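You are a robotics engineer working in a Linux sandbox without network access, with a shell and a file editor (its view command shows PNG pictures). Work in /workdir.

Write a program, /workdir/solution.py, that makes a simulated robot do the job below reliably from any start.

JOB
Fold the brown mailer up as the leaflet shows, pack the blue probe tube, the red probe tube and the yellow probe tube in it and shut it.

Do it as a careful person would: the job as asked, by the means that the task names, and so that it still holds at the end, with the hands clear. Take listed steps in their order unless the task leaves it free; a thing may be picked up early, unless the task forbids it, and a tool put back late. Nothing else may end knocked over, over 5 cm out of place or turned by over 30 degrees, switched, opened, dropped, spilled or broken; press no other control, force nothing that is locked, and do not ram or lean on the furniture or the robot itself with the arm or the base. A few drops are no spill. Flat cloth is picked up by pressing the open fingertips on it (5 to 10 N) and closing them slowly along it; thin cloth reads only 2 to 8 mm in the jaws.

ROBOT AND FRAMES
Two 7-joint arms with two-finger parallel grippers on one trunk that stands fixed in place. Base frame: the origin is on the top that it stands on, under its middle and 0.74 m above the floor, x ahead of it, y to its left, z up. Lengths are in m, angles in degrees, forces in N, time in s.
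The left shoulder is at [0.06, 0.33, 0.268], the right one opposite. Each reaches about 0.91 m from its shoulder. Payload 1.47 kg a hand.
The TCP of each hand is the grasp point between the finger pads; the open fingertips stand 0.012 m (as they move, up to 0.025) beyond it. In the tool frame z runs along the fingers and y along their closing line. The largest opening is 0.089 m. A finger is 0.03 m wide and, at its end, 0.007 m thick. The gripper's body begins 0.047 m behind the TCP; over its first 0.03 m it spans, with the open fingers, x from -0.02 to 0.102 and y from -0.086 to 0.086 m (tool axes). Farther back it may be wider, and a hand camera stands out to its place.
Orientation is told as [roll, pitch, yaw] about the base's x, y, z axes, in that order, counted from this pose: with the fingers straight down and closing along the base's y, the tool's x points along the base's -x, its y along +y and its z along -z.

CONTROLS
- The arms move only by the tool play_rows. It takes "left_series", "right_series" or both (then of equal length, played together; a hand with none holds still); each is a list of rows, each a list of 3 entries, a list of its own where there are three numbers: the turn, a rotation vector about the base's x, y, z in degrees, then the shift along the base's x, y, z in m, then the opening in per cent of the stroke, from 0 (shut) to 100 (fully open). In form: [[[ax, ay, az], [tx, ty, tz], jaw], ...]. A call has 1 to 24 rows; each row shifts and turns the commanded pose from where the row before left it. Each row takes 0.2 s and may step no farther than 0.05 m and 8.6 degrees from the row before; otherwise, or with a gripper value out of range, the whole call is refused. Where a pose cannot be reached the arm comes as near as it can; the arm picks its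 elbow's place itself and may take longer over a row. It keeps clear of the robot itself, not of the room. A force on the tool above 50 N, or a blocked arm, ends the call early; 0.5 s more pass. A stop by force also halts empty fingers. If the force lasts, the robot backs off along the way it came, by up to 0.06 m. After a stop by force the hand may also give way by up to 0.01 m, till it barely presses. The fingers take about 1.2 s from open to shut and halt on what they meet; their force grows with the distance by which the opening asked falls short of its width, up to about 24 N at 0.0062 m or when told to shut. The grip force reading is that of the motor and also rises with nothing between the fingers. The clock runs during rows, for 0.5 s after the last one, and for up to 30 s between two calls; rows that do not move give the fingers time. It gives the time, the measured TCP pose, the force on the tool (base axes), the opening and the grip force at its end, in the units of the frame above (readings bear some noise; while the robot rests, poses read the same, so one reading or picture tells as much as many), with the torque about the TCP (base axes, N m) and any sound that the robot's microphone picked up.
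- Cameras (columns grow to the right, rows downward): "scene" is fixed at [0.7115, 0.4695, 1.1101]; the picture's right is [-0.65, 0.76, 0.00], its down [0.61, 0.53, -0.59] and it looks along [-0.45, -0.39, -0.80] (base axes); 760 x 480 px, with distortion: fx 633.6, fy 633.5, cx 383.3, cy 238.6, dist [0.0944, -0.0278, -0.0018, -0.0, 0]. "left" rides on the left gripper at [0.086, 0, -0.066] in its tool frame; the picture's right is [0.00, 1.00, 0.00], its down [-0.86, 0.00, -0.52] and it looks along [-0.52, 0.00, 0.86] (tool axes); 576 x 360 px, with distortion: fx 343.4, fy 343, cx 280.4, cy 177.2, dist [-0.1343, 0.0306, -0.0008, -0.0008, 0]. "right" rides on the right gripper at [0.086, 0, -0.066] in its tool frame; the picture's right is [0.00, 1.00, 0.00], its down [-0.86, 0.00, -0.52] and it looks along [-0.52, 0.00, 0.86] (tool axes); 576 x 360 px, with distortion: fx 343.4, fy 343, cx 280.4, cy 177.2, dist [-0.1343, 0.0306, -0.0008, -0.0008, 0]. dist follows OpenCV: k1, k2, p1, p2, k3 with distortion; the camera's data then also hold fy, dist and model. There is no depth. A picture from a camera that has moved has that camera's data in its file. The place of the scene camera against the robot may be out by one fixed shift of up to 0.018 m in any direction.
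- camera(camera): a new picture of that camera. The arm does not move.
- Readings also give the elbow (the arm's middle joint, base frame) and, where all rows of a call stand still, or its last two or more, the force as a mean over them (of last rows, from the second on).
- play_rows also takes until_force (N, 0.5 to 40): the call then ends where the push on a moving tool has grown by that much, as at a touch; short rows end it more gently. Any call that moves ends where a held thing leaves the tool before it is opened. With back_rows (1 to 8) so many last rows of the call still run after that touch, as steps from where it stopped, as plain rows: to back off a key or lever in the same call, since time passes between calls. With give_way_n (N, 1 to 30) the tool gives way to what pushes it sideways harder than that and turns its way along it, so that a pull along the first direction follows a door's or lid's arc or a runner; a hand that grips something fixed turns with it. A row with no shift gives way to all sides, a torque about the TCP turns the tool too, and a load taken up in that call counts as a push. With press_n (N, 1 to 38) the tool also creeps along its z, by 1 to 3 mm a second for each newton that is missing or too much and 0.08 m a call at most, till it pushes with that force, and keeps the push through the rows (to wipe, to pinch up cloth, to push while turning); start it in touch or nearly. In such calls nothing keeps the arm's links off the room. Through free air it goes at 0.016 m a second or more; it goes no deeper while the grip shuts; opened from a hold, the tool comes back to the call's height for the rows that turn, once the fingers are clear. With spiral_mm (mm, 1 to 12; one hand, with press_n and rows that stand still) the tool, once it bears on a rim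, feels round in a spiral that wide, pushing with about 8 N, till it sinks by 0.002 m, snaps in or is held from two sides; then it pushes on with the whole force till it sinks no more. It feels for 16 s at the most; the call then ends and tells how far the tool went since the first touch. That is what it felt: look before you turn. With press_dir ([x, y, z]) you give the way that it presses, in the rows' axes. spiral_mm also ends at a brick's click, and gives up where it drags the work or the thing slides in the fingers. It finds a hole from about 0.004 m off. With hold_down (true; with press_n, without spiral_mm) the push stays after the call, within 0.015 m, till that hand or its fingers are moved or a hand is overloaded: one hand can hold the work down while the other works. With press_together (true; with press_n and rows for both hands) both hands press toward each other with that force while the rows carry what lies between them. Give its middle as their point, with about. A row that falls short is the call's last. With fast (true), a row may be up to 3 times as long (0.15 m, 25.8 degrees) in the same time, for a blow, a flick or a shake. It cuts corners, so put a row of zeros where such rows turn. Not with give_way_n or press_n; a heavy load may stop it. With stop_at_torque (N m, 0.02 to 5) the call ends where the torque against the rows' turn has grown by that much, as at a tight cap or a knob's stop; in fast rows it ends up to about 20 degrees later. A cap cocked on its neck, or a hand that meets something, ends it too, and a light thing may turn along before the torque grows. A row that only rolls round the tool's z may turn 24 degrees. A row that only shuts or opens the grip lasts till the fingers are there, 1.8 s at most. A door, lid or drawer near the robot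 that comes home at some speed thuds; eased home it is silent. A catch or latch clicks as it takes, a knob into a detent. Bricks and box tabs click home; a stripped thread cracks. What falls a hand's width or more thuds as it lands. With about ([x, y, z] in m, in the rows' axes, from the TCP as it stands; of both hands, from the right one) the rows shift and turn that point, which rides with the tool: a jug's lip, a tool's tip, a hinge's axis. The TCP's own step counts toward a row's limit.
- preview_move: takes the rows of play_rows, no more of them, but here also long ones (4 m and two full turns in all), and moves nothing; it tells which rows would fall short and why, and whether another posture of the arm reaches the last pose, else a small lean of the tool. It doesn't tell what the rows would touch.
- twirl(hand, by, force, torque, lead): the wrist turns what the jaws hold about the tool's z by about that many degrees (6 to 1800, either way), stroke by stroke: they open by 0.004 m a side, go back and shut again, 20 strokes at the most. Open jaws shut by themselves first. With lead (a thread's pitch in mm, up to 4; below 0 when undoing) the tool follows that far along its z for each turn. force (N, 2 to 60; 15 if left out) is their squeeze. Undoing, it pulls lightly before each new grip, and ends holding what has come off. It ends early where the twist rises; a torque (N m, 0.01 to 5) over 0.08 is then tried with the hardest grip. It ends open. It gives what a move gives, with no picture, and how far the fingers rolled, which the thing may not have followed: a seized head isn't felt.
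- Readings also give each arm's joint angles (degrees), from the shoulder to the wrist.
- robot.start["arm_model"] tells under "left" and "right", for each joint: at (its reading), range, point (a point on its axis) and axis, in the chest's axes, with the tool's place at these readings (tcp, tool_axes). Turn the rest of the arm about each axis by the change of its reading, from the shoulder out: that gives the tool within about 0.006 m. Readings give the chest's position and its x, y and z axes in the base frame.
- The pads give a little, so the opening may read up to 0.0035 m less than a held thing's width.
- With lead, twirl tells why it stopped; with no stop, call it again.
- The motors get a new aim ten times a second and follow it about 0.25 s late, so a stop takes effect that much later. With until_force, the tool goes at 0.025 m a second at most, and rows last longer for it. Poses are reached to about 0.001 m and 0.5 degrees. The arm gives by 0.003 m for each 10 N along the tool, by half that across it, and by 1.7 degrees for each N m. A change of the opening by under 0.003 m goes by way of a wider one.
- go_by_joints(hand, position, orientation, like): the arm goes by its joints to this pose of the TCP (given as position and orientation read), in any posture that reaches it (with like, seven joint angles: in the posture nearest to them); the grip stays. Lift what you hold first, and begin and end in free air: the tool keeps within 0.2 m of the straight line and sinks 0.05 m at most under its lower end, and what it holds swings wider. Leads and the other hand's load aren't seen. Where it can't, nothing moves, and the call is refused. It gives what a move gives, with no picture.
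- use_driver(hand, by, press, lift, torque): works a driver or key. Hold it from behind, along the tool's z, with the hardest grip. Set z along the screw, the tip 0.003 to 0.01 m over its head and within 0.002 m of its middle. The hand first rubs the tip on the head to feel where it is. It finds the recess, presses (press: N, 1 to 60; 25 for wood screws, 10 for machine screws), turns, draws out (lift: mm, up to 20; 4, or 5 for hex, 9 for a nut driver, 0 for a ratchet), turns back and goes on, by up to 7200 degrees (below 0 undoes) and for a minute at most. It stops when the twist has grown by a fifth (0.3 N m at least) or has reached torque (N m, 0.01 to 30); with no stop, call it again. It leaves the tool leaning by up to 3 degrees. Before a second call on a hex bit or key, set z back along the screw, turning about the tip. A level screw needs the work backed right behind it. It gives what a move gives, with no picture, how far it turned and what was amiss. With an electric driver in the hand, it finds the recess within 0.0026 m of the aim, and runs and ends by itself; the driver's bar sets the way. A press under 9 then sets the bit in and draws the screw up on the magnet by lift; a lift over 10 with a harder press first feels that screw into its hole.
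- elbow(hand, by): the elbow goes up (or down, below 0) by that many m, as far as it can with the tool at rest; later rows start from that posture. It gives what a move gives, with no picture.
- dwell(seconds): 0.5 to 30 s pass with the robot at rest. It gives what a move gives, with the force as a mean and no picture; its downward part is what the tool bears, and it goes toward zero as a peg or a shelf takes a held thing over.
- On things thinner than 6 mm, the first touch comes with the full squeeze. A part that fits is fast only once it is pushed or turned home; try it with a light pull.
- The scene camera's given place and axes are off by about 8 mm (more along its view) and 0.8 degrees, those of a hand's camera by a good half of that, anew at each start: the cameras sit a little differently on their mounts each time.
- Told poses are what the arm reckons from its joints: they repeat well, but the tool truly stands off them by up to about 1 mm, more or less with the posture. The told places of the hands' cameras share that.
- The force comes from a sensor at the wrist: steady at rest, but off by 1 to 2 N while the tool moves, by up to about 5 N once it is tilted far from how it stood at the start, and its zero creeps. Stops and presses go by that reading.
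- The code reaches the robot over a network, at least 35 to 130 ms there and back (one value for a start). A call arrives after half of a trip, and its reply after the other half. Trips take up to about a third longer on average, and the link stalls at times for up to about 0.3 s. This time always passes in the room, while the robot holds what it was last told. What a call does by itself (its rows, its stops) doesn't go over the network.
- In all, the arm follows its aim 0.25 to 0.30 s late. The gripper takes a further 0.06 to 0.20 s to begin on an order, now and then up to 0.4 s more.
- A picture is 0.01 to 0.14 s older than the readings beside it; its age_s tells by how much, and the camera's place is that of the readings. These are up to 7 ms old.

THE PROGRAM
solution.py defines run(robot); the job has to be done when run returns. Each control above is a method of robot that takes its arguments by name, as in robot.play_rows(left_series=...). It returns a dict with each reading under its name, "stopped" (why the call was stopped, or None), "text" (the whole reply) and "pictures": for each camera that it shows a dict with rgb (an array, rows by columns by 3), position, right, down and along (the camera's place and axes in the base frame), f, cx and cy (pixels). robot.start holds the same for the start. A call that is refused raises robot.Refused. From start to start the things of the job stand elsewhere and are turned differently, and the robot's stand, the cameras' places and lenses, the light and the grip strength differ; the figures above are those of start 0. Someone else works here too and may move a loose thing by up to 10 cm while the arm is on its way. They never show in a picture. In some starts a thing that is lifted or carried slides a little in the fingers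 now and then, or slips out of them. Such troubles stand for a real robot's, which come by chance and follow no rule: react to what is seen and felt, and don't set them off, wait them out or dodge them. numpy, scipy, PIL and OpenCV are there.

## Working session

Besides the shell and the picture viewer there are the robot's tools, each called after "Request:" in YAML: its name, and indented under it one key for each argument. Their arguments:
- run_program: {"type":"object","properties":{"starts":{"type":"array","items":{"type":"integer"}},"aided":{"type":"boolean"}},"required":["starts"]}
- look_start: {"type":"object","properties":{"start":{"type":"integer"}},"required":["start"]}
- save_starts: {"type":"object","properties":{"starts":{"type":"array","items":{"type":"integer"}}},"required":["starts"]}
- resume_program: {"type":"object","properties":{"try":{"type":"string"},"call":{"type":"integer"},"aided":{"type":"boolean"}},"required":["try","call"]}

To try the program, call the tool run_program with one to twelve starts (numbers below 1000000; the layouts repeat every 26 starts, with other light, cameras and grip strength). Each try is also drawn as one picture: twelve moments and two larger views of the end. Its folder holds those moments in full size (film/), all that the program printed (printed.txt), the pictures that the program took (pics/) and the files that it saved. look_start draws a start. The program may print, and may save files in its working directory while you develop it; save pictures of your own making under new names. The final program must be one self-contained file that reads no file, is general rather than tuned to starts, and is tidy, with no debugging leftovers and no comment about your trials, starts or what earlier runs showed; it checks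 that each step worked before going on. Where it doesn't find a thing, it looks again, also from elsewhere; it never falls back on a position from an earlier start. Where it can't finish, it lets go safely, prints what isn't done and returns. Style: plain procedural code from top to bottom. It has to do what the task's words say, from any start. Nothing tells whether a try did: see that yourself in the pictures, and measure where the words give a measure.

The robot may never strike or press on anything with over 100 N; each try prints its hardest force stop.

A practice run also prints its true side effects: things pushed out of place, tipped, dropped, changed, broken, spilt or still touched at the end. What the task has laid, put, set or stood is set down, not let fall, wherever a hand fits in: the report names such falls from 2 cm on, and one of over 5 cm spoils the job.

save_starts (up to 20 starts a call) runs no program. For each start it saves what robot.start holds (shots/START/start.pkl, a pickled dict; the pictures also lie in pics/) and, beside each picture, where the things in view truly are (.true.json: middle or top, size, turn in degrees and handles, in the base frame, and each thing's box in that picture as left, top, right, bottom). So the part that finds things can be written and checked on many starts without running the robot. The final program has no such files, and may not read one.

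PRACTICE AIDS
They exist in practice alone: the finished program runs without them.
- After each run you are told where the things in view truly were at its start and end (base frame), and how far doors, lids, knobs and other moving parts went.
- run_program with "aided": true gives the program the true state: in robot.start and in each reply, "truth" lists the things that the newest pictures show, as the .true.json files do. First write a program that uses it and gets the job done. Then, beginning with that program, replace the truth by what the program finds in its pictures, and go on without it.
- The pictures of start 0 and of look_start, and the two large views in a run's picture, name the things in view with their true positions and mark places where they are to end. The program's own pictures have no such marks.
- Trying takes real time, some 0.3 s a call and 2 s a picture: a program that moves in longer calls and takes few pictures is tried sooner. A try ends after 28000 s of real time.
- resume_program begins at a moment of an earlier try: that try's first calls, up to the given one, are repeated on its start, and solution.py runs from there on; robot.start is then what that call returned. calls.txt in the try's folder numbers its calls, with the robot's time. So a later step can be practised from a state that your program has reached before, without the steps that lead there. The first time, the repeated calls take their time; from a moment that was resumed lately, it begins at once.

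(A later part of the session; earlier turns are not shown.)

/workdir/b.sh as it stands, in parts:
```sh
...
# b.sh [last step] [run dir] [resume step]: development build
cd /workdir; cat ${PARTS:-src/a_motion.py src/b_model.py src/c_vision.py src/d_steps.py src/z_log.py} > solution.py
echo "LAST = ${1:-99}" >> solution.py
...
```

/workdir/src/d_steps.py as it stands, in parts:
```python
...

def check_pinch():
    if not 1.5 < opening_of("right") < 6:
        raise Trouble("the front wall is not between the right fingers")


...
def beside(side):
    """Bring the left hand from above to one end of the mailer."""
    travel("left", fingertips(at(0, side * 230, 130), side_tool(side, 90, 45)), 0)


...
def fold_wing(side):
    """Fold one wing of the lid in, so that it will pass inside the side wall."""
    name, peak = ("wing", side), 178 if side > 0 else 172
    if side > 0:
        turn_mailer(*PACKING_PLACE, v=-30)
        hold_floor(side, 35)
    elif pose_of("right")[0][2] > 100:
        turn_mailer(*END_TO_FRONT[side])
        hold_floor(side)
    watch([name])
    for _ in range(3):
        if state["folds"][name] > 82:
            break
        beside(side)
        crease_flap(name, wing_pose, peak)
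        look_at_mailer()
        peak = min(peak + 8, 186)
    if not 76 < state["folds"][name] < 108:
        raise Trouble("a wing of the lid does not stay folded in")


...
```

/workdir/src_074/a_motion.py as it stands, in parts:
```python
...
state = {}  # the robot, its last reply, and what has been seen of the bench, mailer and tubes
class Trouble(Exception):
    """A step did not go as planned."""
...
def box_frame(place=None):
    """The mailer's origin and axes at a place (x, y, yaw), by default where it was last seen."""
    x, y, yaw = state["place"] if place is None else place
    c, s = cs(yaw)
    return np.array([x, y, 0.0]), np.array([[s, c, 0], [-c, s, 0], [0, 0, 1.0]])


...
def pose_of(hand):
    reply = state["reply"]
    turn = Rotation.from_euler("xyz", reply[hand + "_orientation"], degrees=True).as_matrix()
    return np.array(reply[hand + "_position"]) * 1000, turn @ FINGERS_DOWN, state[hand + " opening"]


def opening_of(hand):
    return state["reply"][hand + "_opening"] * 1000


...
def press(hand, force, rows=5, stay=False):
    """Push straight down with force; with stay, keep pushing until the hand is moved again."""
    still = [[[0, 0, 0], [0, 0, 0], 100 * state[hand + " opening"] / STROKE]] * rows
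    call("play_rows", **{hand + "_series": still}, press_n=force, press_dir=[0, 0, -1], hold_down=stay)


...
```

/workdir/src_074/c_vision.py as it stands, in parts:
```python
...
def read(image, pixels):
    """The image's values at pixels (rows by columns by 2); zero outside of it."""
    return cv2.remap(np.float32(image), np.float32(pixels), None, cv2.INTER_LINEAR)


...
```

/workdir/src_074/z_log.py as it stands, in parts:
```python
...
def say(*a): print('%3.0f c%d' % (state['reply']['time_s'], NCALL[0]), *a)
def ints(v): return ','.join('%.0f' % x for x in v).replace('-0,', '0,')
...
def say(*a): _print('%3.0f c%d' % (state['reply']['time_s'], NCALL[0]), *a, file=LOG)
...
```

```bash
cd /workdir; python3 - <<'E'
s=open('src/a_motion.py').read()
old='''    call("play_rows", **{hand + "_series": still}, press_n=force, press_dir=[0, 0, -1], hold_down=stay)
'''
new='''    reply = call("play_rows", **{hand + "_series": still}, press_n=force, press_dir=[0, 0, -1], hold_down=stay)
    if "passed its limit" in (reply["stopped"] or ""):
        raise Trouble(f"a hand was overloaded while the {hand} one pressed")
'''
assert old in s; open('src/a_motion.py','w').write(s.replace(old,new))
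s=open('src/d_steps.py').read()
old='''def check_pinch():'''
new='''def is_held_down():
    return state["reply"]["right_contact_force"][2] > 8


def check_pinch():'''
s=s.replace(old,new,1)
old='''    """Bring the left hand from above to one end of the mailer."""
'''
new=old+'''    if not is_held_down():
        raise Trouble("the right hand has lost its hold on the mailer")
'''
assert old in s; s=s.replace(old,new)
old='''    elif pose_of("right")[0][2] > 100:
'''
assert old in s; s=s.replace(old,'    elif not is_held_down():\n')
open('src/d_steps.py','w').write(s)
E
diff src_074/d_steps.py src/d_steps.py; grep -h "passed its limit" runs/086_start172/log.txt; cat >> src/z_log.py <<'E'
_is_held_down = is_held_down
def is_held_down():
    f = state["reply"]["right_contact_force"][2]
    if abs(f - 20) > 5: say('hold %.0f' % f)
    return _is_held_down()
_move = move
def move(hand, way, *a, **k):
    r = _move(hand, way, *a, **k)
    if traceback.extract_stack()[-2].name == 'swing_lid_shut' and k.get('until_force') == 22:
        say('swing F', ints(np.array(state['reply']['left_contact_force']) @ box_frame()[1]), 'o %.1f' % opening_of('left'))
    return r
_call2 = call
def call(control, **a):
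    r = _call2(control, **a)
    if 'held thing left' in r['text']: say('left the tool', [f.name for f in traceback.extract_stack()[-6:-1] if f.name not in ('move', 'call')][-1])
    return r
E
./b.sh
```

```text
22a23,26
> def is_held_down():
>     return state["reply"]["right_contact_force"][2] > 8
> 
> 
205a210,211
>     if not is_held_down():
>         raise Trouble("the right hand has lost its hold on the mailer")
359c365
<     elif pose_of("right")[0][2] > 100:
---
>     elif not is_held_down():
526c532
< def corner_grip(lid, tuck, s=70, r=27):
---
> def corner_grip(lid, tuck, s=70, r=27, opening=24):
529c535,550
<     return lid_pose((a + b) / 2, -20, np.degrees(np.arctan2(a[1] - b[1], b[0] - a[0])), np.linalg.norm(b - a))
---
>     return lid_pose((a + b) / 2, -20, np.degrees(np.arctan2(a[1] - b[1], b[0] - a[0])), opening)
> 
> 
> def stand_lid_up():
>     """Hook a finger under the tuck flap's edge and bend a half-shut lid back."""
>     def under_edge(lid, depth=22):
>         tilt = np.clip(lid + 20, 10, 75)
>         edge = lid_point(88, lid, 95, 57, 53)
>         return finger_on(edge - depth * slope(tilt), 1, tilt, np.interp(lid, [0, 45], [45, 75]))
> 
>     lid = min(state["folds"]["lid"] + 11, 64)
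>     travel("left", under_edge(lid, -25), 250)
>     move("left", [under_edge(angle) for angle in np.linspace(lid, -35, 14)], step=15)
>     wait(3)
>     move("left", [under_edge(angle) for angle in (-20, 0, 20)] + [under_edge(20, -40)])
>     state["folds"].update({"back": 86, "lid": 0, "tuck": 52})
564,566c585,590
<     move("left", bend + [corner_grip(20, 118)], step=10)
<     for grip in ((34, 118), (48, 121), (60, 124), (68, 124, 62, 24), (73, 121, 58, 21)):
<         move("left", [corner_grip(*grip)], step=6)
---
>     move("left", bend, step=10)
>     # One call at one opening: a small change of it would go by way of a wider one and let the flap spring out.
>     grips = [(20, 118)] * 3 + [(34, 118), (48, 121, 68), (60, 124, 66), (68, 124, 64, 24)]
>     for way in ([corner_grip(*grip) for grip in grips], [corner_grip(73, 121, 58, 21, 34.5)]):
>         if move("left", way, step=6, until_force=22):
>             raise Trouble("the tuck flap caught on the front wall")
581c605,607
<         turn_mailer((min(285, state["bench front"] - 65), 40), 90, v=-30)
---
>         half_shut = state["folds"]["lid"] > 12
>         if not half_shut:
>             turn_mailer((min(285, state["bench front"] - 65), 40), 90, v=-30)
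582a609,610
>         if half_shut:
>             stand_lid_up()
stopped in row 4 (right hand): the force on the tool passed its limit at 50 N (the readings are from after the stop); the commanded pose is now the measured one
```

Request:
run_program:
  starts: [180,181,182,183,185,186,187,188,190,194,195,197]
  aided: false

```text
start 180: the program ran to its end; ended at 729 s after 357 calls; force stops 1, the hardest at 50 N; side effects: none; picture: runs/091_start180/film.png
truly, at the start (base frame, m): brown mailer middle [0.181, 0.149, 0.002], turned 100.0 degrees; blue probe tube middle [0.19, -0.108, 0.009], turned 179.0 degrees; brown mailer inside top [0.177, 0.148, 0.003], turned 100.0 degrees; red probe tube middle [0.138, -0.168, 0.009], turned 177.0 degrees; yellow probe tube middle [0.113, -0.221, 0.009], turned -179.0 degrees; brown mailer front wall middle [0.258, 0.163, 0.002], turned to 0.0 degrees (shut 90.0, open 0.0); brown mailer left front ear middle [0.282, 0.027, 0.002], turned to -0.0 degrees (shut 90.0, open 0.0); brown mailer left inner wall middle [0.22, -0.062, 0.002], turned to 0.0 degrees (shut 90.0, open 0.0); brown mailer left wall top middle [0.214, -0.03, 0.002], turned to -0.0 degrees (shut 90.0, open 0.0); brown mailer right front ear middle [0.232, 0.297, 0.002], turned to -0.0 degrees (shut 90.0, open 0.0); brown mailer left outer wall middle [0.208, 0.002, 0.002], turned to -0.0 degrees (shut 90.0, open 0.0); brown mailer right outer wall middle [0.155, 0.295, 0.002], turned to -0.0 degrees (shut 90.0, open 0.0); brown mailer back wall middle [0.104, 0.134, 0.002], turned to -0.0 degrees (shut 90.0, open 0.0); brown mailer left back ear middle [0.13, 0.0, 0.002], turned to 0.0 degrees (shut 90.0, open 0.0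); brown mailer right wall top middle [0.149, 0.327, 0.002], turned to -0.0 degrees (shut 90.0, open 0.0)
truly, at the end (base frame, m): brown mailer middle [0.286, 0.063, 0.002], turned 93.0 degrees; brown mailer left wall top middle [0.293, -0.053, 0.061], turned to 88.2 degrees (shut 90.0, open 0.0); brown mailer left front ear middle [0.321, -0.051, 0.03], turned to 89.4 degrees (shut 90.0, open 0.0); brown mailer left outer wall middle [0.293, -0.056, 0.031], turned to 89.5 degrees (shut 90.0, open 0.0); brown mailer left lid wing middle [0.291, -0.045, 0.037], turned to 90.2 degrees (shut 90.0, open 0.0); brown mailer left inner wall middle [0.293, -0.049, 0.032], turned to 91.1 degrees (shut 90.0, open 0.0); brown mailer right wall top middle [0.28, 0.179, 0.06], turned to 94.5 degrees (shut 90.0, open 0.0); brown mailer lid middle [0.286, 0.063, 0.058], turned to 91.5 degrees (shut 90.0, open 0.0); brown mailer front wall middle [0.336, 0.066, 0.031], turned to 89.0 degrees (shut 90.0, open 0.0); brown mailer tuck flap middle [0.333, 0.066, 0.03], turned to 88.1 degrees (shut 90.0, open 0.0); brown mailer right outer wall middle [0.279, 0.182, 0.031], turned to 89.6 degrees (shut 90.0, open 0.0); brown mailer right inner wall middle [0.28, 0.175, 0.031], turned to 84.8 degrees (shut 90.0, open 0.0); brown mailer back wall middle [0.238, 0.06, 0.031], turned to 91.3 degrees (shut 90.0, open 0.0)
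truly, parts that move: brown mailer front wall turns from 90 (shut) to 0 (open) degrees: 0 at the start, 0 to 139.7 on the way, 89 at the end; brown mailer left front ear turns from 90 (shut) to 0 (open) degrees: -0 at the start, -10.2 to 141 on the way, 89.4 at the end; brown mailer left inner wall turns from 90 (shut) to 0 (open) degrees: 0 at the start, 0 to 109.1 on the way, 91.1 at the end; brown mailer left wall top turns from 90 (shut) to 0 (open) degrees: -0 at the start, -0 to 89.4 on the way, 88.2 at the end; brown mailer right front ear turns from 90 (shut) to 0 (open) degrees: -0 at the start, -10.2 to 164.3 on the way, 89.4 at the end; brown mailer left outer wall turns from 90 (shut) to 0 (open) degrees: -0 at the start, -0 to 90.4 on the way, 89.5 at the end; brown mailer right outer wall turns from 90 (shut) to 0 (open) degrees: -0 at the start, -0.2 to 90.4 on the way, 89.6 at the end; brown mailer back wall turns from 90 (shut) to 0 (open) degrees: -0 at the start, -0.1 to 142.1 on the way, 91.3 at the end
While folding the second side: the left hand stopped in row 14 (right hand): the force on the tool passed its limit at 50 N (the readings are from after the stop); the commanded pose is now the measured one.
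done

start 181: the program ran to its end; ended at 971 s after 453 calls; force stops 4, the hardest at 64 N; side effects: none; picture: runs/091_start181/film.png
truly, at the start (base frame, m): brown mailer middle [0.286, 0.176, 0.002], turned 66.0 degrees; blue probe tube middle [0.256, -0.095, 0.009], turned -172.0 degrees; brown mailer inside top [0.282, 0.178, 0.003], turned 66.0 degrees; red probe tube middle [0.235, -0.166, 0.009], turned -177.0 degrees; yellow probe tube middle [0.231, -0.22, 0.009], turned -173.0 degrees; brown mailer right front ear middle [0.411, 0.271, 0.002], turned to -0.0 degrees (shut 90.0, open 0.0); brown mailer front wall middle [0.357, 0.145, 0.002], turned to 0.0 degrees (shut 90.0, open 0.0); brown mailer right outer wall middle [0.345, 0.313, 0.002], turned to -0.0 degrees (shut 90.0, open 0.0); brown mailer right wall top middle [0.359, 0.343, 0.002], turned to -0.0 degrees (shut 90.0, open 0.0); brown mailer right inner wall middle [0.371, 0.372, 0.002], turned to 0.0 degrees (shut 90.0, open 0.0); brown mailer right back ear middle [0.27, 0.333, 0.002], turned to 0.0 degrees (shut 90.0, open 0.0); brown mailer back wall middle [0.213, 0.208, 0.002], turned to -0.0 degrees (shut 90.0, open 0.0); brown mailer left front ear middle [0.301, 0.02, 0.002], turned to -0.0 degrees (shut 90.0, open 0.0); brown mailer left outer wall middle [0.226, 0.04, 0.002], turned to -0.0 degrees (shut 90.0, open 0.0); brown mailer right lid wing middle [0.195, 0.357, 0.002], turned to 0.0 degrees (shut 90.0, open 0.0); brown mailer left inner wall middle [0.2, -0.019, 0.002], turned to 0.0 degrees (shut 90.0, open 0.0)
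truly, at the end (base frame, m): brown mailer middle [0.287, 0.047, 0.002], turned 90.0 degrees; brown mailer left wall top middle [0.288, -0.069, 0.061], turned to 84.6 degrees (shut 90.0, open 0.0); brown mailer left front ear middle [0.316, -0.069, 0.03], turned to 89.4 degrees (shut 90.0, open 0.0); brown mailer left outer wall middle [0.288, -0.072, 0.031], turned to 89.5 degrees (shut 90.0, open 0.0); brown mailer left lid wing middle [0.286, -0.06, 0.037], turned to 91.1 degrees (shut 90.0, open 0.0); brown mailer left inner wall middle [0.288, -0.065, 0.033], turned to 94.6 degrees (shut 90.0, open 0.0); brown mailer lid middle [0.287, 0.047, 0.058], turned to 91.2 degrees (shut 90.0, open 0.0); brown mailer right wall top middle [0.287, 0.164, 0.06], turned to 93.1 degrees (shut 90.0, open 0.0); brown mailer front wall middle [0.337, 0.048, 0.031], turned to 89.0 degrees (shut 90.0, open 0.0); brown mailer tuck flap middle [0.334, 0.048, 0.03], turned to 88.3 degrees (shut 90.0, open 0.0); brown mailer right outer wall middle [0.287, 0.167, 0.031], turned to 89.5 degrees (shut 90.0, open 0.0); brown mailer right inner wall middle [0.287, 0.16, 0.032], turned to 86.2 degrees (shut 90.0, open 0.0); brown mailer back wall middle [0.239, 0.047, 0.031], turned to 91.3 degrees (shut 90.0, open 0.0)
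truly, parts that move: brown mailer right front ear turns from 90 (shut) to 0 (open) degrees: -0 at the start, -9 to 160.1 on the way, 89.4 at the end; brown mailer front wall turns from 90 (shut) to 0 (open) degrees: 0 at the start, 0 to 139.1 on the way, 89 at the end; brown mailer right outer wall turns from 90 (shut) to 0 (open) degrees: -0 at the start, -0.2 to 90.5 on the way, 89.5 at the end; brown mailer right wall top turns from 90 (shut) to 0 (open) degrees: -0 at the start, -0 to 94.3 on the way, 93.1 at the end; brown mailer right inner wall turns from 90 (shut) to 0 (open) degrees: 0 at the start, 0 to 121.7 on the way, 86.2 at the end; brown mailer right back ear turns from 90 (shut) to 0 (open) degrees: 0 at the start, -10.9 to 154.8 on the way, 89.4 at the end; brown mailer back wall turns from 90 (shut) to 0 (open) degrees: -0 at the start, -0 to 141.2 on the way, 91.3 at the end; brown mailer left front ear turns from 90 (shut) to 0 (open) degrees: -0 at the start, -9 to 136.8 on the way, 89.4 at the end
While folding the first side: the left hand stopped in row 17 (left hand): the force on the tool passed its limit at 64 N (the readings are from after the stop); the commanded pose is now the measured one.
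While folding the first side: the left hand stopped in row 18 (left hand): the force on the tool passed its limit at 61 N (the readings are from after the stop); the commanded pose is now the measured one.
While folding the first side: a hand was overloaded while the right one pressed.
While folding the second wing: a hand was overloaded while the right one pressed.
done

start 182: the program ran to its end; ended at 730 s after 336 calls; force stops 0; side effects: none; picture: runs/091_start182/film.png
truly, at the start (base frame, m): brown mailer middle [0.207, 0.118, 0.002], turned 102.0 degrees; blue probe tube middle [0.084, -0.105, 0.009], turned 178.0 degrees; brown mailer inside top [0.203, 0.117, 0.003], turned 102.0 degrees; red probe tube middle [0.188, -0.213, 0.009], turned 176.0 degrees; yellow probe tube middle [0.219, -0.29, 0.009], turned -180.0 degrees; brown mailer left front ear middle [0.311, -0.001, 0.002], turned to -0.0 degrees (shut 90.0, open 0.0); brown mailer front wall middle [0.284, 0.134, 0.002], turned to 0.0 degrees (shut 90.0, open 0.0); brown mailer left outer wall middle [0.238, -0.028, 0.002], turned to -0.0 degrees (shut 90.0, open 0.0); brown mailer left wall top middle [0.245, -0.06, 0.002], turned to -0.0 degrees (shut 90.0, open 0.0); brown mailer left inner wall middle [0.251, -0.091, 0.002], turned to 0.0 degrees (shut 90.0, open 0.0); brown mailer right front ear middle [0.255, 0.268, 0.002], turned to -0.0 degrees (shut 90.0, open 0.0); brown mailer left back ear middle [0.16, -0.032, 0.002], turned to 0.0 degrees (shut 90.0, open 0.0); brown mailer back wall middle [0.13, 0.102, 0.002], turned to -0.0 degrees (shut 90.0, open 0.0); brown mailer right outer wall middle [0.177, 0.264, 0.002], turned to -0.0 degrees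 (shut 90.0, open 0.0); brown mailer right wall top middle [0.17, 0.296, 0.002], turned to -0.0 degrees (shut 90.0, open 0.0)
truly, at the end (base frame, m): brown mailer middle [0.287, 0.049, 0.002], turned 90.0 degrees; brown mailer left wall top middle [0.288, -0.067, 0.061], turned to 88.2 degrees (shut 90.0, open 0.0); brown mailer left front ear middle [0.317, -0.067, 0.03], turned to 89.4 degrees (shut 90.0, open 0.0); brown mailer left outer wall middle [0.288, -0.071, 0.031], turned to 89.5 degrees (shut 90.0, open 0.0); brown mailer left lid wing middle [0.286, -0.058, 0.037], turned to 92.1 degrees (shut 90.0, open 0.0); brown mailer left inner wall middle [0.288, -0.063, 0.032], turned to 91.1 degrees (shut 90.0, open 0.0); brown mailer right wall top middle [0.287, 0.165, 0.06], turned to 93.4 degrees (shut 90.0, open 0.0); brown mailer lid middle [0.287, 0.049, 0.058], turned to 91.2 degrees (shut 90.0, open 0.0); brown mailer front wall middle [0.337, 0.049, 0.031], turned to 87.5 degrees (shut 90.0, open 0.0); brown mailer tuck flap middle [0.334, 0.049, 0.03], turned to 88.3 degrees (shut 90.0, open 0.0); brown mailer right front ear middle [0.316, 0.165, 0.03], turned to 89.7 degrees (shut 90.0, open 0.0); brown mailer right lid wing middle [0.285, 0.157, 0.037], turned to 89.0 degrees (shut 90.0, open 0.0); brown mailer right outer wall middle [0.287, 0.169, 0.031], turned to 89.6 degrees (shut 90.0, open 0.0); brown mailer right inner wall middle [0.287, 0.161, 0.031], turned to 85.9 degrees (shut 90.0, open 0.0); brown mailer back wall middle [0.239, 0.049, 0.031], turned to 91.3 degrees (shut 90.0, open 0.0)
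truly, parts that move: brown mailer left front ear turns from 90 (shut) to 0 (open) degrees: -0 at the start, -10.6 to 136.9 on the way, 89.4 at the end; brown mailer front wall turns from 90 (shut) to 0 (open) degrees: 0 at the start, 0 to 139.9 on the way, 87.5 at the end; brown mailer left outer wall turns from 90 (shut) to 0 (open) degrees: -0 at the start, -0 to 90.5 on the way, 89.5 at the end; brown mailer left wall top turns from 90 (shut) to 0 (open) degrees: -0 at the start, -0 to 89.6 on the way, 88.2 at the end; brown mailer left inner wall turns from 90 (shut) to 0 (open) degrees: 0 at the start, 0 to 110.1 on the way, 91.1 at the end; brown mailer right front ear turns from 90 (shut) to 0 (open) degrees: -0 at the start, -10.6 to 162 on the way, 89.7 at the end; brown mailer left back ear turns from 90 (shut) to 0 (open) degrees: 0 at the start, -13.2 to 152.9 on the way, 89.4 at the end; brown mailer back wall turns from 90 (shut) to 0 (open) degrees: -0 at the start, -0.1 to 142.3 on the way, 91.3 at the end
done

start 183: the program ran to its end; ended at 693 s after 330 calls; force stops 0; side effects: none; picture: runs/091_start183/film.png
truly, at the start (base frame, m): brown mailer middle [0.317, 0.208, 0.002], turned 91.0 degrees; blue probe tube middle [0.21, -0.09, 0.009], turned 161.0 degrees; brown mailer inside top [0.313, 0.208, 0.003], turned 91.0 degrees; red probe tube middle [0.244, -0.163, 0.009], turned -177.0 degrees; yellow probe tube middle [0.109, -0.205, 0.009], turned 178.0 degrees; brown mailer front wall middle [0.396, 0.21, 0.002], turned to -0.0 degrees (shut 90.0, open 0.0); brown mailer right front ear middle [0.391, 0.347, 0.002], turned to -0.0 degrees (shut 90.0, open 0.0); brown mailer right outer wall middle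 [0.314, 0.357, 0.002], turned to -0.0 degrees (shut 90.0, open 0.0); brown mailer left front ear middle [0.397, 0.073, 0.002], turned to -0.0 degrees (shut 90.0, open 0.0); brown mailer right wall top middle [0.313, 0.39, 0.002], turned to 0.0 degrees (shut 90.0, open 0.0); brown mailer back wall middle [0.239, 0.206, 0.002], turned to -0.0 degrees (shut 90.0, open 0.0); brown mailer right inner wall middle [0.312, 0.422, 0.002], turned to 0.0 degrees (shut 90.0, open 0.0); brown mailer left inner wall middle [0.322, -0.006, 0.002], turned to 0.0 degrees (shut 90.0, open 0.0); brown mailer left outer wall middle [0.321, 0.059, 0.002], turned to -0.0 degrees (shut 90.0, open 0.0); brown mailer right back ear middle [0.237, 0.344, 0.002], turned to 0.0 degrees (shut 90.0, open 0.0); brown mailer left wall top middle [0.321, 0.026, 0.002], turned to 0.0 degrees (shut 90.0, open 0.0)
truly, at the end (base frame, m): brown mailer middle [0.287, 0.048, 0.002], turned 90.0 degrees; brown mailer left wall top middle [0.288, -0.069, 0.061], turned to 89.3 degrees (shut 90.0, open 0.0); brown mailer left front ear middle [0.316, -0.068, 0.03], turned to 89.4 degrees (shut 90.0, open 0.0); brown mailer left outer wall middle [0.288, -0.072, 0.031], turned to 89.5 degrees (shut 90.0, open 0.0); brown mailer left lid wing middle [0.286, -0.06, 0.037], turned to 92.3 degrees (shut 90.0, open 0.0); brown mailer left inner wall middle [0.288, -0.065, 0.032], turned to 90.0 degrees (shut 90.0, open 0.0); brown mailer lid middle [0.287, 0.048, 0.058], turned to 91.3 degrees (shut 90.0, open 0.0); brown mailer right wall top middle [0.287, 0.164, 0.06], turned to 93.2 degrees (shut 90.0, open 0.0); brown mailer front wall middle [0.337, 0.048, 0.031], turned to 89.0 degrees (shut 90.0,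 open 0.0); brown mailer tuck flap middle [0.334, 0.048, 0.03], turned to 88.3 degrees (shut 90.0, open 0.0); brown mailer right outer wall middle [0.287, 0.167, 0.031], turned to 89.5 degrees (shut 90.0, open 0.0); brown mailer right inner wall middle [0.287, 0.16, 0.031], turned to 86.1 degrees (shut 90.0, open 0.0); brown mailer back wall middle [0.239, 0.047, 0.031], turned to 91.3 degrees (shut 90.0, open 0.0)
truly, parts that move: brown mailer front wall turns from 90 (shut) to 0 (open) degrees: -0 at the start, -0 to 139.5 on the way, 89 at the end; brown mailer right front ear turns from 90 (shut) to 0 (open) degrees: -0 at the start, -9.7 to 161.2 on the way, 89.4 at the end; brown mailer right outer wall turns from 90 (shut) to 0 (open) degrees: -0 at the start, -0.2 to 90.4 on the way, 89.5 at the end; brown mailer left front ear turns from 90 (shut) to 0 (open) degrees: -0 at the start, -9.7 to 142.3 on the way, 89.4 at the end; brown mailer right wall top turns from 90 (shut) to 0 (open) degrees: 0 at the start, 0 to 94.4 on the way, 93.2 at the end; brown mailer back wall turns from 90 (shut) to 0 (open) degrees: -0 at the start, -0 to 142.4 on the way, 91.3 at the end; brown mailer right inner wall turns from 90 (shut) to 0 (open) degrees: 0 at the start, 0 to 110.7 on the way, 86.1 at the end; brown mailer left inner wall turns from 90 (shut) to 0 (open) degrees: 0 at the start, 0 to 110.2 on the way, 90 at the end
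While packing the tubes: no tube is between the right fingers.
done

start 185: the program ran to its end; ended at 688 s after 325 calls; force stops 0; side effects: none; picture: runs/091_start185/film.png
truly, at the start (base frame, m): brown mailer middle [0.235, 0.157, 0.002], turned 95.0 degrees; blue probe tube middle [0.075, -0.072, 0.009], turned 179.0 degrees; brown mailer inside top [0.231, 0.157, 0.003], turned 95.0 degrees; red probe tube middle [0.234, -0.173, 0.009], turned -155.0 degrees; yellow probe tube middle [0.205, -0.264, 0.009], turned -174.0 degrees; brown mailer front wall middle [0.313, 0.165, 0.002], turned to 0.0 degrees (shut 90.0, open 0.0); brown mailer left front ear middle [0.325, 0.028, 0.002], turned to -0.0 degrees (shut 90.0, open 0.0); brown mailer left inner wall middle [0.256, -0.056, 0.002], turned to 0.0 degrees (shut 90.0, open 0.0); brown mailer left outer wall middle [0.25, 0.009, 0.002], turned to -0.0 degrees (shut 90.0, open 0.0); brown mailer left wall top middle [0.253, -0.024, 0.002], turned to -0.0 degrees (shut 90.0, open 0.0); brown mailer right front ear middle [0.299, 0.301, 0.002], turned to -0.0 degrees (shut 90.0, open 0.0); brown mailer back wall middle [0.157, 0.15, 0.002], turned to -0.0 degrees (shut 90.0, open 0.0); brown mailer left back ear middle [0.172, 0.013, 0.002], turned to 0.0 degrees (shut 90.0, open 0.0); brown mailer right outer wall middle [0.221, 0.305, 0.002], turned to -0.0 degrees (shut 90.0, open 0.0); brown mailer right wall top middle [0.218, 0.338, 0.002], turned to -0.0 degrees (shut 90.0, open 0.0); brown mailer right back ear middle [0.146, 0.286, 0.002], turned to 0.0 degrees (shut 90.0, open 0.0)
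truly, at the end (base frame, m): brown mailer middle [0.287, 0.06, 0.002], turned 93.0 degrees; brown mailer left wall top middle [0.292, -0.056, 0.061], turned to 88.3 degrees (shut 90.0, open 0.0); brown mailer left front ear middle [0.321, -0.055, 0.03], turned to 89.4 degrees (shut 90.0, open 0.0); brown mailer left outer wall middle [0.293, -0.06, 0.031], turned to 89.5 degrees (shut 90.0, open 0.0); brown mailer left inner wall middle [0.292, -0.052, 0.032], turned to 91.0 degrees (shut 90.0, open 0.0); brown mailer left lid wing middle [0.291, -0.047, 0.037], turned to 92.5 degrees (shut 90.0, open 0.0); brown mailer right wall top middle [0.281, 0.176, 0.06], turned to 94.5 degrees (shut 90.0, open 0.0); brown mailer lid middle [0.286, 0.06, 0.058], turned to 91.5 degrees (shut 90.0, open 0.0); brown mailer front wall middle [0.336, 0.062, 0.031], turned to 89.0 degrees (shut 90.0, open 0.0); brown mailer tuck flap middle [0.333, 0.062, 0.03], turned to 88.1 degrees (shut 90.0, open 0.0); brown mailer right lid wing middle [0.28, 0.168, 0.037], turned to 88.9 degrees (shut 90.0, open 0.0); brown mailer right outer wall middle [0.281, 0.179, 0.031], turned to 89.6 degrees (shut 90.0, open 0.0); brown mailer right inner wall middle [0.281, 0.172, 0.031], turned to 84.8 degrees (shut 90.0, open 0.0); brown mailer back wall middle [0.238, 0.058, 0.031], turned to 91.3 degrees (shut 90.0, open 0.0)
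truly, parts that move: brown mailer front wall turns from 90 (shut) to 0 (open) degrees: 0 at the start, 0 to 139.8 on the way, 89 at the end; brown mailer left front ear turns from 90 (shut) to 0 (open) degrees: -0 at the start, -10.4 to 137.3 on the way, 89.4 at the end; brown mailer left inner wall turns from 90 (shut) to 0 (open) degrees: 0 at the start, 0 to 110.6 on the way, 91 at the end; brown mailer left outer wall turns from 90 (shut) to 0 (open) degrees: -0 at the start, -0 to 90.4 on the way, 89.5 at the end; brown mailer left wall top turns from 90 (shut) to 0 (open) degrees: -0 at the start, -0 to 89 on the way, 88.3 at the end; brown mailer right front ear turns from 90 (shut) to 0 (open) degrees: -0 at the start, -10.4 to 161 on the way, 89.4 at the end; brown mailer back wall turns from 90 (shut) to 0 (open) degrees: -0 at the start, -0 to 142.5 on the way, 91.3 at the end; brown mailer left back ear turns from 90 (shut) to 0 (open) degrees: 0 at the start, -13.5 to 154.8 on the way, 89.4 at the end
done

start 186: the program ran to its end; ended at 812 s after 386 calls; force stops 0; side effects: none; picture: runs/091_start186/film.png
truly, at the start (base frame, m): brown mailer middle [0.184, 0.163, 0.002], turned 89.0 degrees; blue probe tube middle [0.136, -0.116, 0.009], turned 162.0 degrees; brown mailer inside top [0.18, 0.163, 0.003], turned 89.0 degrees; red probe tube middle [0.109, -0.197, 0.009], turned 180.0 degrees; yellow probe tube middle [0.152, -0.24, 0.009], turned -177.0 degrees; brown mailer front wall middle [0.263, 0.161, 0.002], turned to 0.0 degrees (shut 90.0, open 0.0); brown mailer left front ear middle [0.258, 0.024, 0.002], turned to -0.0 degrees (shut 90.0, open 0.0); brown mailer right front ear middle [0.265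, 0.298, 0.002], turned to -0.0 degrees (shut 90.0, open 0.0); brown mailer left inner wall middle [0.179, -0.051, 0.002], turned to 0.0 degrees (shut 90.0, open 0.0); brown mailer left outer wall middle [0.181, 0.014, 0.002], turned to -0.0 degrees (shut 90.0, open 0.0); brown mailer left wall top middle [0.18, -0.019, 0.002], turned to -0.0 degrees (shut 90.0, open 0.0); brown mailer right outer wall middle [0.188, 0.312, 0.002], turned to -0.0 degrees (shut 90.0, open 0.0); brown mailer right wall top middle [0.189, 0.345, 0.002], turned to -0.0 degrees (shut 90.0, open 0.0); brown mailer back wall middle [0.106, 0.165, 0.002], turned to -0.0 degrees (shut 90.0, open 0.0); brown mailer right inner wall middle [0.19, 0.377, 0.002], turned to 0.0 degrees (shut 90.0, open 0.0); brown mailer left back ear middle [0.104, 0.028, 0.002], turned to 0.0 degrees (shut 90.0, open 0.0)
truly, at the end (base frame, m): brown mailer middle [0.292, 0.06, 0.002], turned 93.0 degrees; brown mailer left wall top middle [0.298, -0.056, 0.061], turned to 88.3 degrees (shut 90.0, open 0.0); brown mailer left front ear middle [0.327, -0.055, 0.03], turned to 89.4 degrees (shut 90.0, open 0.0); brown mailer left outer wall middle [0.298, -0.059, 0.031], turned to 89.5 degrees (shut 90.0, open 0.0); brown mailer left inner wall middle [0.298, -0.052, 0.032], turned to 91.0 degrees (shut 90.0, open 0.0); brown mailer left lid wing middle [0.296, -0.047, 0.037], turned to 92.7 degrees (shut 90.0, open 0.0); brown mailer right wall top middle [0.287, 0.176, 0.06], turned to 94.5 degrees (shut 90.0, open 0.0); brown mailer right front ear middle [0.315, 0.177, 0.03], turned to 89.4 degrees (shut 90.0, open 0.0); brown mailer lid middle [0.292, 0.06, 0.058], turned to 91.4 degrees (shut 90.0, open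 0.0); brown mailer front wall middle [0.342, 0.062, 0.031], turned to 87.8 degrees (shut 90.0, open 0.0); brown mailer tuck flap middle [0.339, 0.062, 0.03], turned to 88.1 degrees (shut 90.0, open 0.0); brown mailer right lid wing middle [0.286, 0.168, 0.037], turned to 88.9 degrees (shut 90.0, open 0.0); brown mailer right outer wall middle [0.287, 0.179, 0.031], turned to 89.6 degrees (shut 90.0, open 0.0); brown mailer right inner wall middle [0.287, 0.172, 0.031], turned to 84.8 degrees (shut 90.0, open 0.0); brown mailer back wall middle [0.244, 0.058, 0.031], turned to 91.3 degrees (shut 90.0, open 0.0)
truly, parts that move: brown mailer front wall turns from 90 (shut) to 0 (open) degrees: 0 at the start, 0 to 139.9 on the way, 87.8 at the end; brown mailer left front ear turns from 90 (shut) to 0 (open) degrees: -0 at the start, -10.6 to 139.7 on the way, 89.4 at the end; brown mailer right front ear turns from 90 (shut) to 0 (open) degrees: -0 at the start, -10.6 to 164.6 on the way, 89.4 at the end; brown mailer left inner wall turns from 90 (shut) to 0 (open) degrees: 0 at the start, 0 to 110.5 on the way, 91 at the end; brown mailer left outer wall turns from 90 (shut) to 0 (open) degrees: -0 at the start, -0 to 90.5 on the way, 89.5 at the end; brown mailer left wall top turns from 90 (shut) to 0 (open) degrees: -0 at the start, -0 to 89.6 on the way, 88.3 at the end; brown mailer right outer wall turns from 90 (shut) to 0 (open) degrees: -0 at the start, -0.3 to 90.4 on the way, 89.6 at the end; brown mailer right wall top turns from 90 (shut) to 0 (open) degrees: -0 at the start, -0 to 94.9 on the way, 94.5 at the end
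While shutting the lid: the left hand came down on the tuck flap.
While shutting the lid: the left hand came down on the tuck flap.
While shutting the lid: the left hand came down on the tuck flap.
done

start 187: the program ran to its end; ended at 684 s after 325 calls; force stops 0; side effects: none; picture: runs/091_start187/film.png
truly, at the start (base frame, m): brown mailer middle [0.27, 0.134, 0.002], turned 90.0 degrees; blue probe tube middle [0.093, -0.12, 0.009], turned -179.0 degrees; brown mailer inside top [0.266, 0.134, 0.003], turned 90.0 degrees; red probe tube middle [0.178, -0.173, 0.009], turned 173.0 degrees; yellow probe tube middle [0.231, -0.255, 0.009], turned 178.0 degrees; brown mailer front wall middle [0.348, 0.133, 0.002], turned to -0.0 degrees (shut 90.0, open 0.0); brown mailer left front ear middle [0.347, -0.004, 0.002], turned to -0.0 degrees (shut 90.0, open 0.0); brown mailer left outer wall middle [0.27, -0.015, 0.002], turned to -0.0 degrees (shut 90.0, open 0.0); brown mailer left wall top middle [0.27, -0.048, 0.002], turned to 0.0 degrees (shut 90.0, open 0.0); brown mailer right front ear middle [0.347, 0.271, 0.002], turned to -0.0 degrees (shut 90.0, open 0.0); brown mailer left inner wall middle [0.27, -0.08, 0.002], turned to 0.0 degrees (shut 90.0, open 0.0); brown mailer back wall middle [0.191, 0.134, 0.002], turned to -0.0 degrees (shut 90.0, open 0.0); brown mailer left back ear middle [0.193, -0.004, 0.002], turned to 0.0 degrees (shut 90.0, open 0.0); brown mailer right outer wall middle [0.27, 0.283, 0.002], turned to -0.0 degrees (shut 90.0, open 0.0); brown mailer right wall top middle [0.27, 0.315, 0.002], turned to 0.0 degrees (shut 90.0, open 0.0); brown mailer right back ear middle [0.193, 0.271,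 0.002], turned to 0.0 degrees (shut 90.0, open 0.0)
truly, at the end (base frame, m): brown mailer middle [0.287, 0.048, 0.002], turned 90.0 degrees; brown mailer left wall top middle [0.287, -0.069, 0.061], turned to 88.6 degrees (shut 90.0, open 0.0); brown mailer left front ear middle [0.316, -0.068, 0.03], turned to 89.4 degrees (shut 90.0, open 0.0); brown mailer left outer wall middle [0.288, -0.072, 0.031], turned to 89.5 degrees (shut 90.0, open 0.0); brown mailer left lid wing middle [0.286, -0.061, 0.037], turned to 89.9 degrees (shut 90.0, open 0.0); brown mailer left inner wall middle [0.287, -0.065, 0.032], turned to 90.7 degrees (shut 90.0, open 0.0); brown mailer lid middle [0.287, 0.048, 0.058], turned to 91.4 degrees (shut 90.0, open 0.0); brown mailer right wall top middle [0.287, 0.164, 0.06], turned to 93.4 degrees (shut 90.0, open 0.0); brown mailer front wall middle [0.337, 0.048, 0.031], turned to 89.0 degrees (shut 90.0, open 0.0); brown mailer tuck flap middle [0.333, 0.048, 0.03], turned to 88.2 degrees (shut 90.0, open 0.0); brown mailer right outer wall middle [0.287, 0.167, 0.031], turned to 89.5 degrees (shut 90.0, open 0.0); brown mailer right inner wall middle [0.287, 0.16, 0.031], turned to 85.9 degrees (shut 90.0, open 0.0); brown mailer back wall middle [0.239, 0.047, 0.031], turned to 91.3 degrees (shut 90.0, open 0.0)
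truly, parts that move: brown mailer front wall turns from 90 (shut) to 0 (open) degrees: -0 at the start, -0 to 139.7 on the way, 89 at the end; brown mailer left front ear turns from 90 (shut) to 0 (open) degrees: -0 at the start, -10.2 to 139.6 on the way, 89.4 at the end; brown mailer left outer wall turns from 90 (shut) to 0 (open) degrees: -0 at the start, -0 to 90.4 on the way, 89.5 at the end; brown mailer left wall top turns from 90 (shut) to 0 (open) degrees: 0 at the start, 0 to 89.8 on the way, 88.6 at the end; brown mailer right front ear turns from 90 (shut) to 0 (open) degrees: -0 at the start, -10.2 to 159.5 on the way, 89.6 at the end; brown mailer left inner wall turns from 90 (shut) to 0 (open) degrees: 0 at the start, 0 to 109.4 on the way, 90.7 at the end; brown mailer back wall turns from 90 (shut) to 0 (open) degrees: -0 at the start, -0 to 142.1 on the way, 91.3 at the end; brown mailer left back ear turns from 90 (shut) to 0 (open) degrees: 0 at the start, -12.8 to 144.9 on the way, 89.4 at the end
done

start 188: the program ran to its end; ended at 720 s after 337 calls; force stops 1, the hardest at 50 N; side effects: none; picture: runs/091_start188/film.png
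truly, at the start (base frame, m): brown mailer middle [0.256, 0.165, 0.002], turned 122.0 degrees; blue probe tube middle [0.174, -0.09, 0.009], turned -172.0 degrees; brown mailer inside top [0.253, 0.163, 0.003], turned 122.0 degrees; red probe tube middle [0.253, -0.156, 0.009], turned -170.0 degrees; yellow probe tube middle [0.256, -0.253, 0.009], turned -162.0 degrees; brown mailer left front ear middle [0.394, 0.089, 0.002], turned to -0.0 degrees (shut 90.0, open 0.0); brown mailer left outer wall middle [0.335, 0.038, 0.002], turned to -0.0 degrees (shut 90.0, open 0.0); brown mailer front wall middle [0.323, 0.206, 0.002], turned to 0.0 degrees (shut 90.0, open 0.0); brown mailer left wall top middle [0.352, 0.011, 0.002], turned to -0.0 degrees (shut 90.0, open 0.0); brown mailer left inner wall middle [0.369, -0.017, 0.002], turned to -0.0 degrees (shut 90.0, open 0.0); brown mailer left back ear middle [0.263, 0.008, 0.002], turned to 0.0 degrees (shut 90.0, open 0.0); brown mailer back wall middle [0.189, 0.124, 0.002], turned to -0.0 degrees (shut 90.0, open 0.0); brown mailer left lid wing middle [0.192, -0.026, 0.002], turned to 0.0 degrees (shut 90.0, open 0.0); brown mailer lid middle [0.124, 0.084, 0.002], turned to -0.0 degrees (shut 90.0, open 0.0); brown mailer right outer wall middle [0.178, 0.292, 0.002], turned to -0.0 degrees (shut 90.0, open 0.0); brown mailer right back ear middle [0.119, 0.242, 0.002], turned to 0.0 degrees (shut 90.0, open 0.0)
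truly, at the end (base frame, m): brown mailer left wall top middle [0.288, -0.068, 0.061], turned to 88.5 degrees (shut 90.0, open 0.0); brown mailer left front ear middle [0.316, -0.068, 0.03], turned to 89.4 degrees (shut 90.0, open 0.0); brown mailer left outer wall middle [0.288, -0.071, 0.031], turned to 89.5 degrees (shut 90.0, open 0.0); brown mailer left lid wing middle [0.287, -0.059, 0.037], turned to 92.4 degrees (shut 90.0, open 0.0); brown mailer left inner wall middle [0.288, -0.064, 0.032], turned to 90.8 degrees (shut 90.0, open 0.0); brown mailer right wall top middle [0.288, 0.165, 0.06], turned to 93.3 degrees (shut 90.0, open 0.0); brown mailer lid middle [0.287, 0.049, 0.058], turned to 91.3 degrees (shut 90.0, open 0.0); brown mailer front wall middle [0.337, 0.049, 0.031], turned to 89.0 degrees (shut 90.0, open 0.0); brown mailer tuck flap middle [0.334, 0.049, 0.03], turned to 88.3 degrees (shut 90.0, open 0.0); brown mailer right outer wall middle [0.288, 0.168, 0.031], turned to 89.5 degrees (shut 90.0, open 0.0); brown mailer right inner wall middle [0.288, 0.161, 0.031], turned to 85.9 degrees (shut 90.0, open 0.0); brown mailer back wall middle [0.239, 0.048, 0.031], turned to 91.3 degrees (shut 90.0, open 0.0)
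truly, parts that move: brown mailer left front ear turns from 90 (shut) to 0 (open) degrees: -0 at the start, -10.6 to 139.8 on the way, 89.4 at the end; brown mailer left outer wall turns from 90 (shut) to 0 (open) degrees: -0 at the start, -0 to 90.4 on the way, 89.5 at the end; brown mailer front wall turns from 90 (shut) to 0 (open) degrees: 0 at the start, 0 to 139.9 on the way, 89 at the end; brown mailer left wall top turns from 90 (shut) to 0 (open) degrees: -0 at the start, -0 to 90.1 on the way, 88.5 at the end; brown mailer left inner wall turns from 90 (shut) to 0 (open) degrees: -0 at the start, -0 to 111.4 on the way, 90.8 at the end; brown mailer left back ear turns from 90 (shut) to 0 (open) degrees: 0 at the start, -13.3 to 155.2 on the way, 89.4 at the end; brown mailer back wall turns from 90 (shut) to 0 (open) degrees: -0 at the start, -0.1 to 142.4 on the way, 91.3 at the end; brown mailer left lid wing turns from 90 (shut) to 0 (open) degrees: 0 at the start, 0 to 161.3 on the way, 92.4 at the end
While folding the front wall: the right hand stopped in row 4 (right hand): the force on the tool passed its limit at 50 N (the readings are from after the stop); the commanded pose is now the measured one.
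done

start 190: the program ran to its end; ended at 697 s after 343 calls; force stops 0; side effects: none; picture: runs/091_start190/film.png
truly, at the start (base frame, m): brown mailer middle [0.243, 0.173, 0.002], turned 65.0 degrees; blue probe tube middle [0.22, -0.078, 0.009], turned -154.0 degrees; brown mailer inside top [0.239, 0.175, 0.003], turned 65.0 degrees; red probe tube middle [0.209, -0.163, 0.009], turned 179.0 degrees; yellow probe tube middle [0.251, -0.243, 0.009], turned -165.0 degrees; brown mailer right front ear middle [0.37, 0.266, 0.002], turned to -0.0 degrees (shut 90.0, open 0.0); brown mailer front wall middle [0.314, 0.141, 0.002], turned to 0.0 degrees (shut 90.0, open 0.0); brown mailer right outer wall middle [0.305, 0.309, 0.002], turned to -0.0 degrees (shut 90.0, open 0.0); brown mailer right wall top middle [0.319, 0.339, 0.002], turned to -0.0 degrees (shut 90.0, open 0.0); brown mailer right inner wall middle [0.333, 0.368, 0.002], turned to 0.0 degrees (shut 90.0, open 0.0); brown mailer left front ear middle [0.255, 0.017, 0.002], turned to -0.0 degrees (shut 90.0, open 0.0); brown mailer right back ear middle [0.231, 0.33, 0.002], turned to 0.0 degrees (shut 90.0, open 0.0); brown mailer back wall middle [0.171, 0.206, 0.002], turned to -0.0 degrees (shut 90.0, open 0.0); brown mailer left outer wall middle [0.18, 0.038, 0.002], turned to -0.0 degrees (shut 90.0, open 0.0); brown mailer left wall top middle [0.167, 0.008, 0.002], turned to -0.0 degrees (shut 90.0, open 0.0); brown mailer left inner wall middle [0.153, -0.021, 0.002], turned to 0.0 degrees (shut 90.0, open 0.0)
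truly, at the end (base frame, m): brown mailer left wall top middle [0.287, -0.069, 0.061], turned to 87.2 degrees (shut 90.0, open 0.0); brown mailer left front ear middle [0.315, -0.069, 0.03], turned to 89.4 degrees (shut 90.0, open 0.0); brown mailer left outer wall middle [0.287, -0.073, 0.031], turned to 89.5 degrees (shut 90.0, open 0.0); brown mailer left lid wing middle [0.286, -0.06, 0.037], turned to 92.7 degrees (shut 90.0, open 0.0); brown mailer left inner wall middle [0.287, -0.065, 0.032], turned to 92.1 degrees (shut 90.0, open 0.0); brown mailer lid middle [0.287, 0.047, 0.058], turned to 91.3 degrees (shut 90.0, open 0.0); brown mailer front wall middle [0.337, 0.047, 0.031], turned to 89.0 degrees (shut 90.0, open 0.0); brown mailer right wall top middle [0.287, 0.163, 0.06], turned to 93.2 degrees (shut 90.0, open 0.0); brown mailer tuck flap middle [0.334, 0.047, 0.03], turned to 88.2 degrees (shut 90.0, open 0.0); brown mailer right outer wall middle [0.287, 0.166, 0.031], turned to 89.5 degrees (shut 90.0, open 0.0); brown mailer right inner wall middle [0.287, 0.159, 0.031], turned to 86.1 degrees (shut 90.0, open 0.0); brown mailer back wall middle [0.239, 0.047, 0.031], turned to 91.3 degrees (shut 90.0, open 0.0)
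truly, parts that move: brown mailer right front ear turns from 90 (shut) to 0 (open) degrees: -0 at the start, -9.2 to 164.9 on the way, 89.4 at the end; brown mailer front wall turns from 90 (shut) to 0 (open) degrees: 0 at the start, 0 to 139.2 on the way, 89 at the end; brown mailer right outer wall turns from 90 (shut) to 0 (open) degrees: -0 at the start, -0.2 to 90.4 on the way, 89.5 at the end; brown mailer right wall top turns from 90 (shut) to 0 (open) degrees: -0 at the start, -0 to 94.4 on the way, 93.2 at the end; brown mailer right inner wall turns from 90 (shut) to 0 (open) degrees: 0 at the start, 0 to 110.6 on the way, 86.1 at the end; brown mailer left front ear turns from 90 (shut) to 0 (open) degrees: -0 at the start, -9.2 to 137.9 on the way, 89.4 at the end; brown mailer right back ear turns from 90 (shut) to 0 (open) degrees: 0 at the start, -12.8 to 153.1 on the way, 89.4 at the end; brown mailer back wall turns from 90 (shut) to 0 (open) degrees: -0 at the start, -0.1 to 142.1 on the way, 91.3 at the end
While packing the tubes: the tube slipped out of the right hand.
done

start 194: the program ran to its end; ended at 677 s after 326 calls; force stops 0; side effects: none; picture: runs/091_start194/film.png
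truly, at the start (base frame, m): brown mailer middle [0.222, 0.214, 0.002], turned 99.0 degrees; blue probe tube middle [0.205, -0.058, 0.009], turned -177.0 degrees; brown mailer inside top [0.218, 0.213, 0.003], turned 99.0 degrees; red probe tube middle [0.057, -0.114, 0.009], turned 175.0 degrees; yellow probe tube middle [0.083, -0.177, 0.009], turned 178.0 degrees; brown mailer front wall middle [0.3, 0.226, 0.002], turned to 0.0 degrees (shut 90.0, open 0.0); brown mailer left inner wall middle [0.257, 0.003, 0.002], turned to 0.0 degrees (shut 90.0, open 0.0); brown mailer right outer wall middle [0.198, 0.361, 0.002], turned to -0.0 degrees (shut 90.0, open 0.0); brown mailer left front ear middle [0.321, 0.091, 0.002], turned to -0.0 degrees (shut 90.0, open 0.0); brown mailer left wall top middle [0.252, 0.034, 0.002], turned to -0.0 degrees (shut 90.0, open 0.0); brown mailer right wall top middle [0.193, 0.393, 0.002], turned to -0.0 degrees (shut 90.0, open 0.0); brown mailer right inner wall middle [0.188, 0.425, 0.002], turned to 0.0 degrees (shut 90.0, open 0.0); brown mailer left outer wall middle [0.246, 0.067, 0.002], turned to -0.0 degrees (shut 90.0, open 0.0); brown mailer right back ear middle [0.124, 0.337, 0.002], turned to 0.0 degrees (shut 90.0, open 0.0); brown mailer left back ear middle [0.169, 0.066, 0.002], turned to 0.0 degrees (shut 90.0, open 0.0); brown mailer back wall middle [0.145, 0.201, 0.002], turned to -0.0 degrees (shut 90.0, open 0.0)
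truly, at the end (base frame, m): brown mailer middle [0.287, 0.048, 0.002], turned 90.0 degrees; brown mailer left wall top middle [0.288, -0.068, 0.061], turned to 87.9 degrees (shut 90.0, open 0.0); brown mailer left front ear middle [0.316, -0.068, 0.03], turned to 89.4 degrees (shut 90.0, open 0.0); brown mailer left outer wall middle [0.288, -0.071, 0.031], turned to 89.5 degrees (shut 90.0, open 0.0); brown mailer left lid wing middle [0.286, -0.059, 0.037], turned to 90.7 degrees (shut 90.0, open 0.0); brown mailer left inner wall middle [0.288, -0.064, 0.032], turned to 91.4 degrees (shut 90.0, open 0.0); brown mailer right wall top middle [0.286, 0.165, 0.06], turned to 93.2 degrees (shut 90.0, open 0.0); brown mailer lid middle [0.286, 0.048, 0.058], turned to 91.3 degrees (shut 90.0, open 0.0); brown mailer front wall middle [0.336, 0.049, 0.031], turned to 89.0 degrees (shut 90.0, open 0.0); brown mailer tuck flap middle [0.333, 0.049, 0.03], turned to 88.2 degrees (shut 90.0, open 0.0); brown mailer right outer wall middle [0.286, 0.168, 0.031], turned to 89.5 degrees (shut 90.0, open 0.0); brown mailer right inner wall middle [0.286, 0.161, 0.031], turned to 86.1 degrees (shut 90.0, open 0.0); brown mailer back wall middle [0.238, 0.048, 0.031], turned to 91.3 degrees (shut 90.0, open 0.0)
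truly, parts that move: brown mailer front wall turns from 90 (shut) to 0 (open) degrees: 0 at the start, 0 to 139.8 on the way, 89 at the end; brown mailer left inner wall turns from 90 (shut) to 0 (open) degrees: 0 at the start, 0 to 110.6 on the way, 91.4 at the end; brown mailer right outer wall turns from 90 (shut) to 0 (open) degrees: -0 at the start, -0.3 to 90.4 on the way, 89.5 at the end; brown mailer left front ear turns from 90 (shut) to 0 (open) degrees: -0 at the start, -10.4 to 139.5 on the way, 89.4 at the end; brown mailer left wall top turns from 90 (shut) to 0 (open) degrees: -0 at the start, -0 to 89.6 on the way, 87.9 at the end; brown mailer right wall top turns from 90 (shut) to 0 (open) degrees: -0 at the start, -0 to 94.3 on the way, 93.2 at the end; brown mailer right inner wall turns from 90 (shut) to 0 (open) degrees: 0 at the start, 0 to 110.4 on the way, 86.1 at the end; brown mailer left outer wall turns from 90 (shut) to 0 (open) degrees: -0 at the start, -0 to 90.4 on the way, 89.5 at the end
done

start 195: the program ran to its end; ended at 706 s after 327 calls; force stops 0; side effects: none; picture: runs/091_start195/film.png
truly, at the start (base frame, m): brown mailer middle [0.213, 0.135, 0.002], turned 61.0 degrees; blue probe tube middle [0.176, -0.109, 0.009], turned -178.0 degrees; brown mailer inside top [0.209, 0.137, 0.003], turned 61.0 degrees; red probe tube middle [0.184, -0.163, 0.009], turned -177.0 degrees; yellow probe tube middle [0.188, -0.251, 0.009], turned 178.0 degrees; brown mailer right front ear middle [0.347, 0.217, 0.002], turned to -0.0 degrees (shut 90.0, open 0.0); brown mailer front wall middle [0.281, 0.097, 0.002], turned to 0.0 degrees (shut 90.0, open 0.0); brown mailer right outer wall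 middle [0.285, 0.265, 0.002], turned to -0.0 degrees (shut 90.0, open 0.0); brown mailer right wall top middle [0.301, 0.294, 0.002], turned to -0.0 degrees (shut 90.0, open 0.0); brown mailer right inner wall middle [0.317, 0.322, 0.002], turned to 0.0 degrees (shut 90.0, open 0.0); brown mailer left front ear middle [0.213, -0.023, 0.002], turned to -0.0 degrees (shut 90.0, open 0.0); brown mailer right back ear middle [0.212, 0.292, 0.002], turned to 0.0 degrees (shut 90.0, open 0.0); brown mailer back wall middle [0.144, 0.173, 0.002], turned to -0.0 degrees (shut 90.0, open 0.0); brown mailer left outer wall middle [0.14, 0.005, 0.002], turned to -0.0 degrees (shut 90.0, open 0.0)
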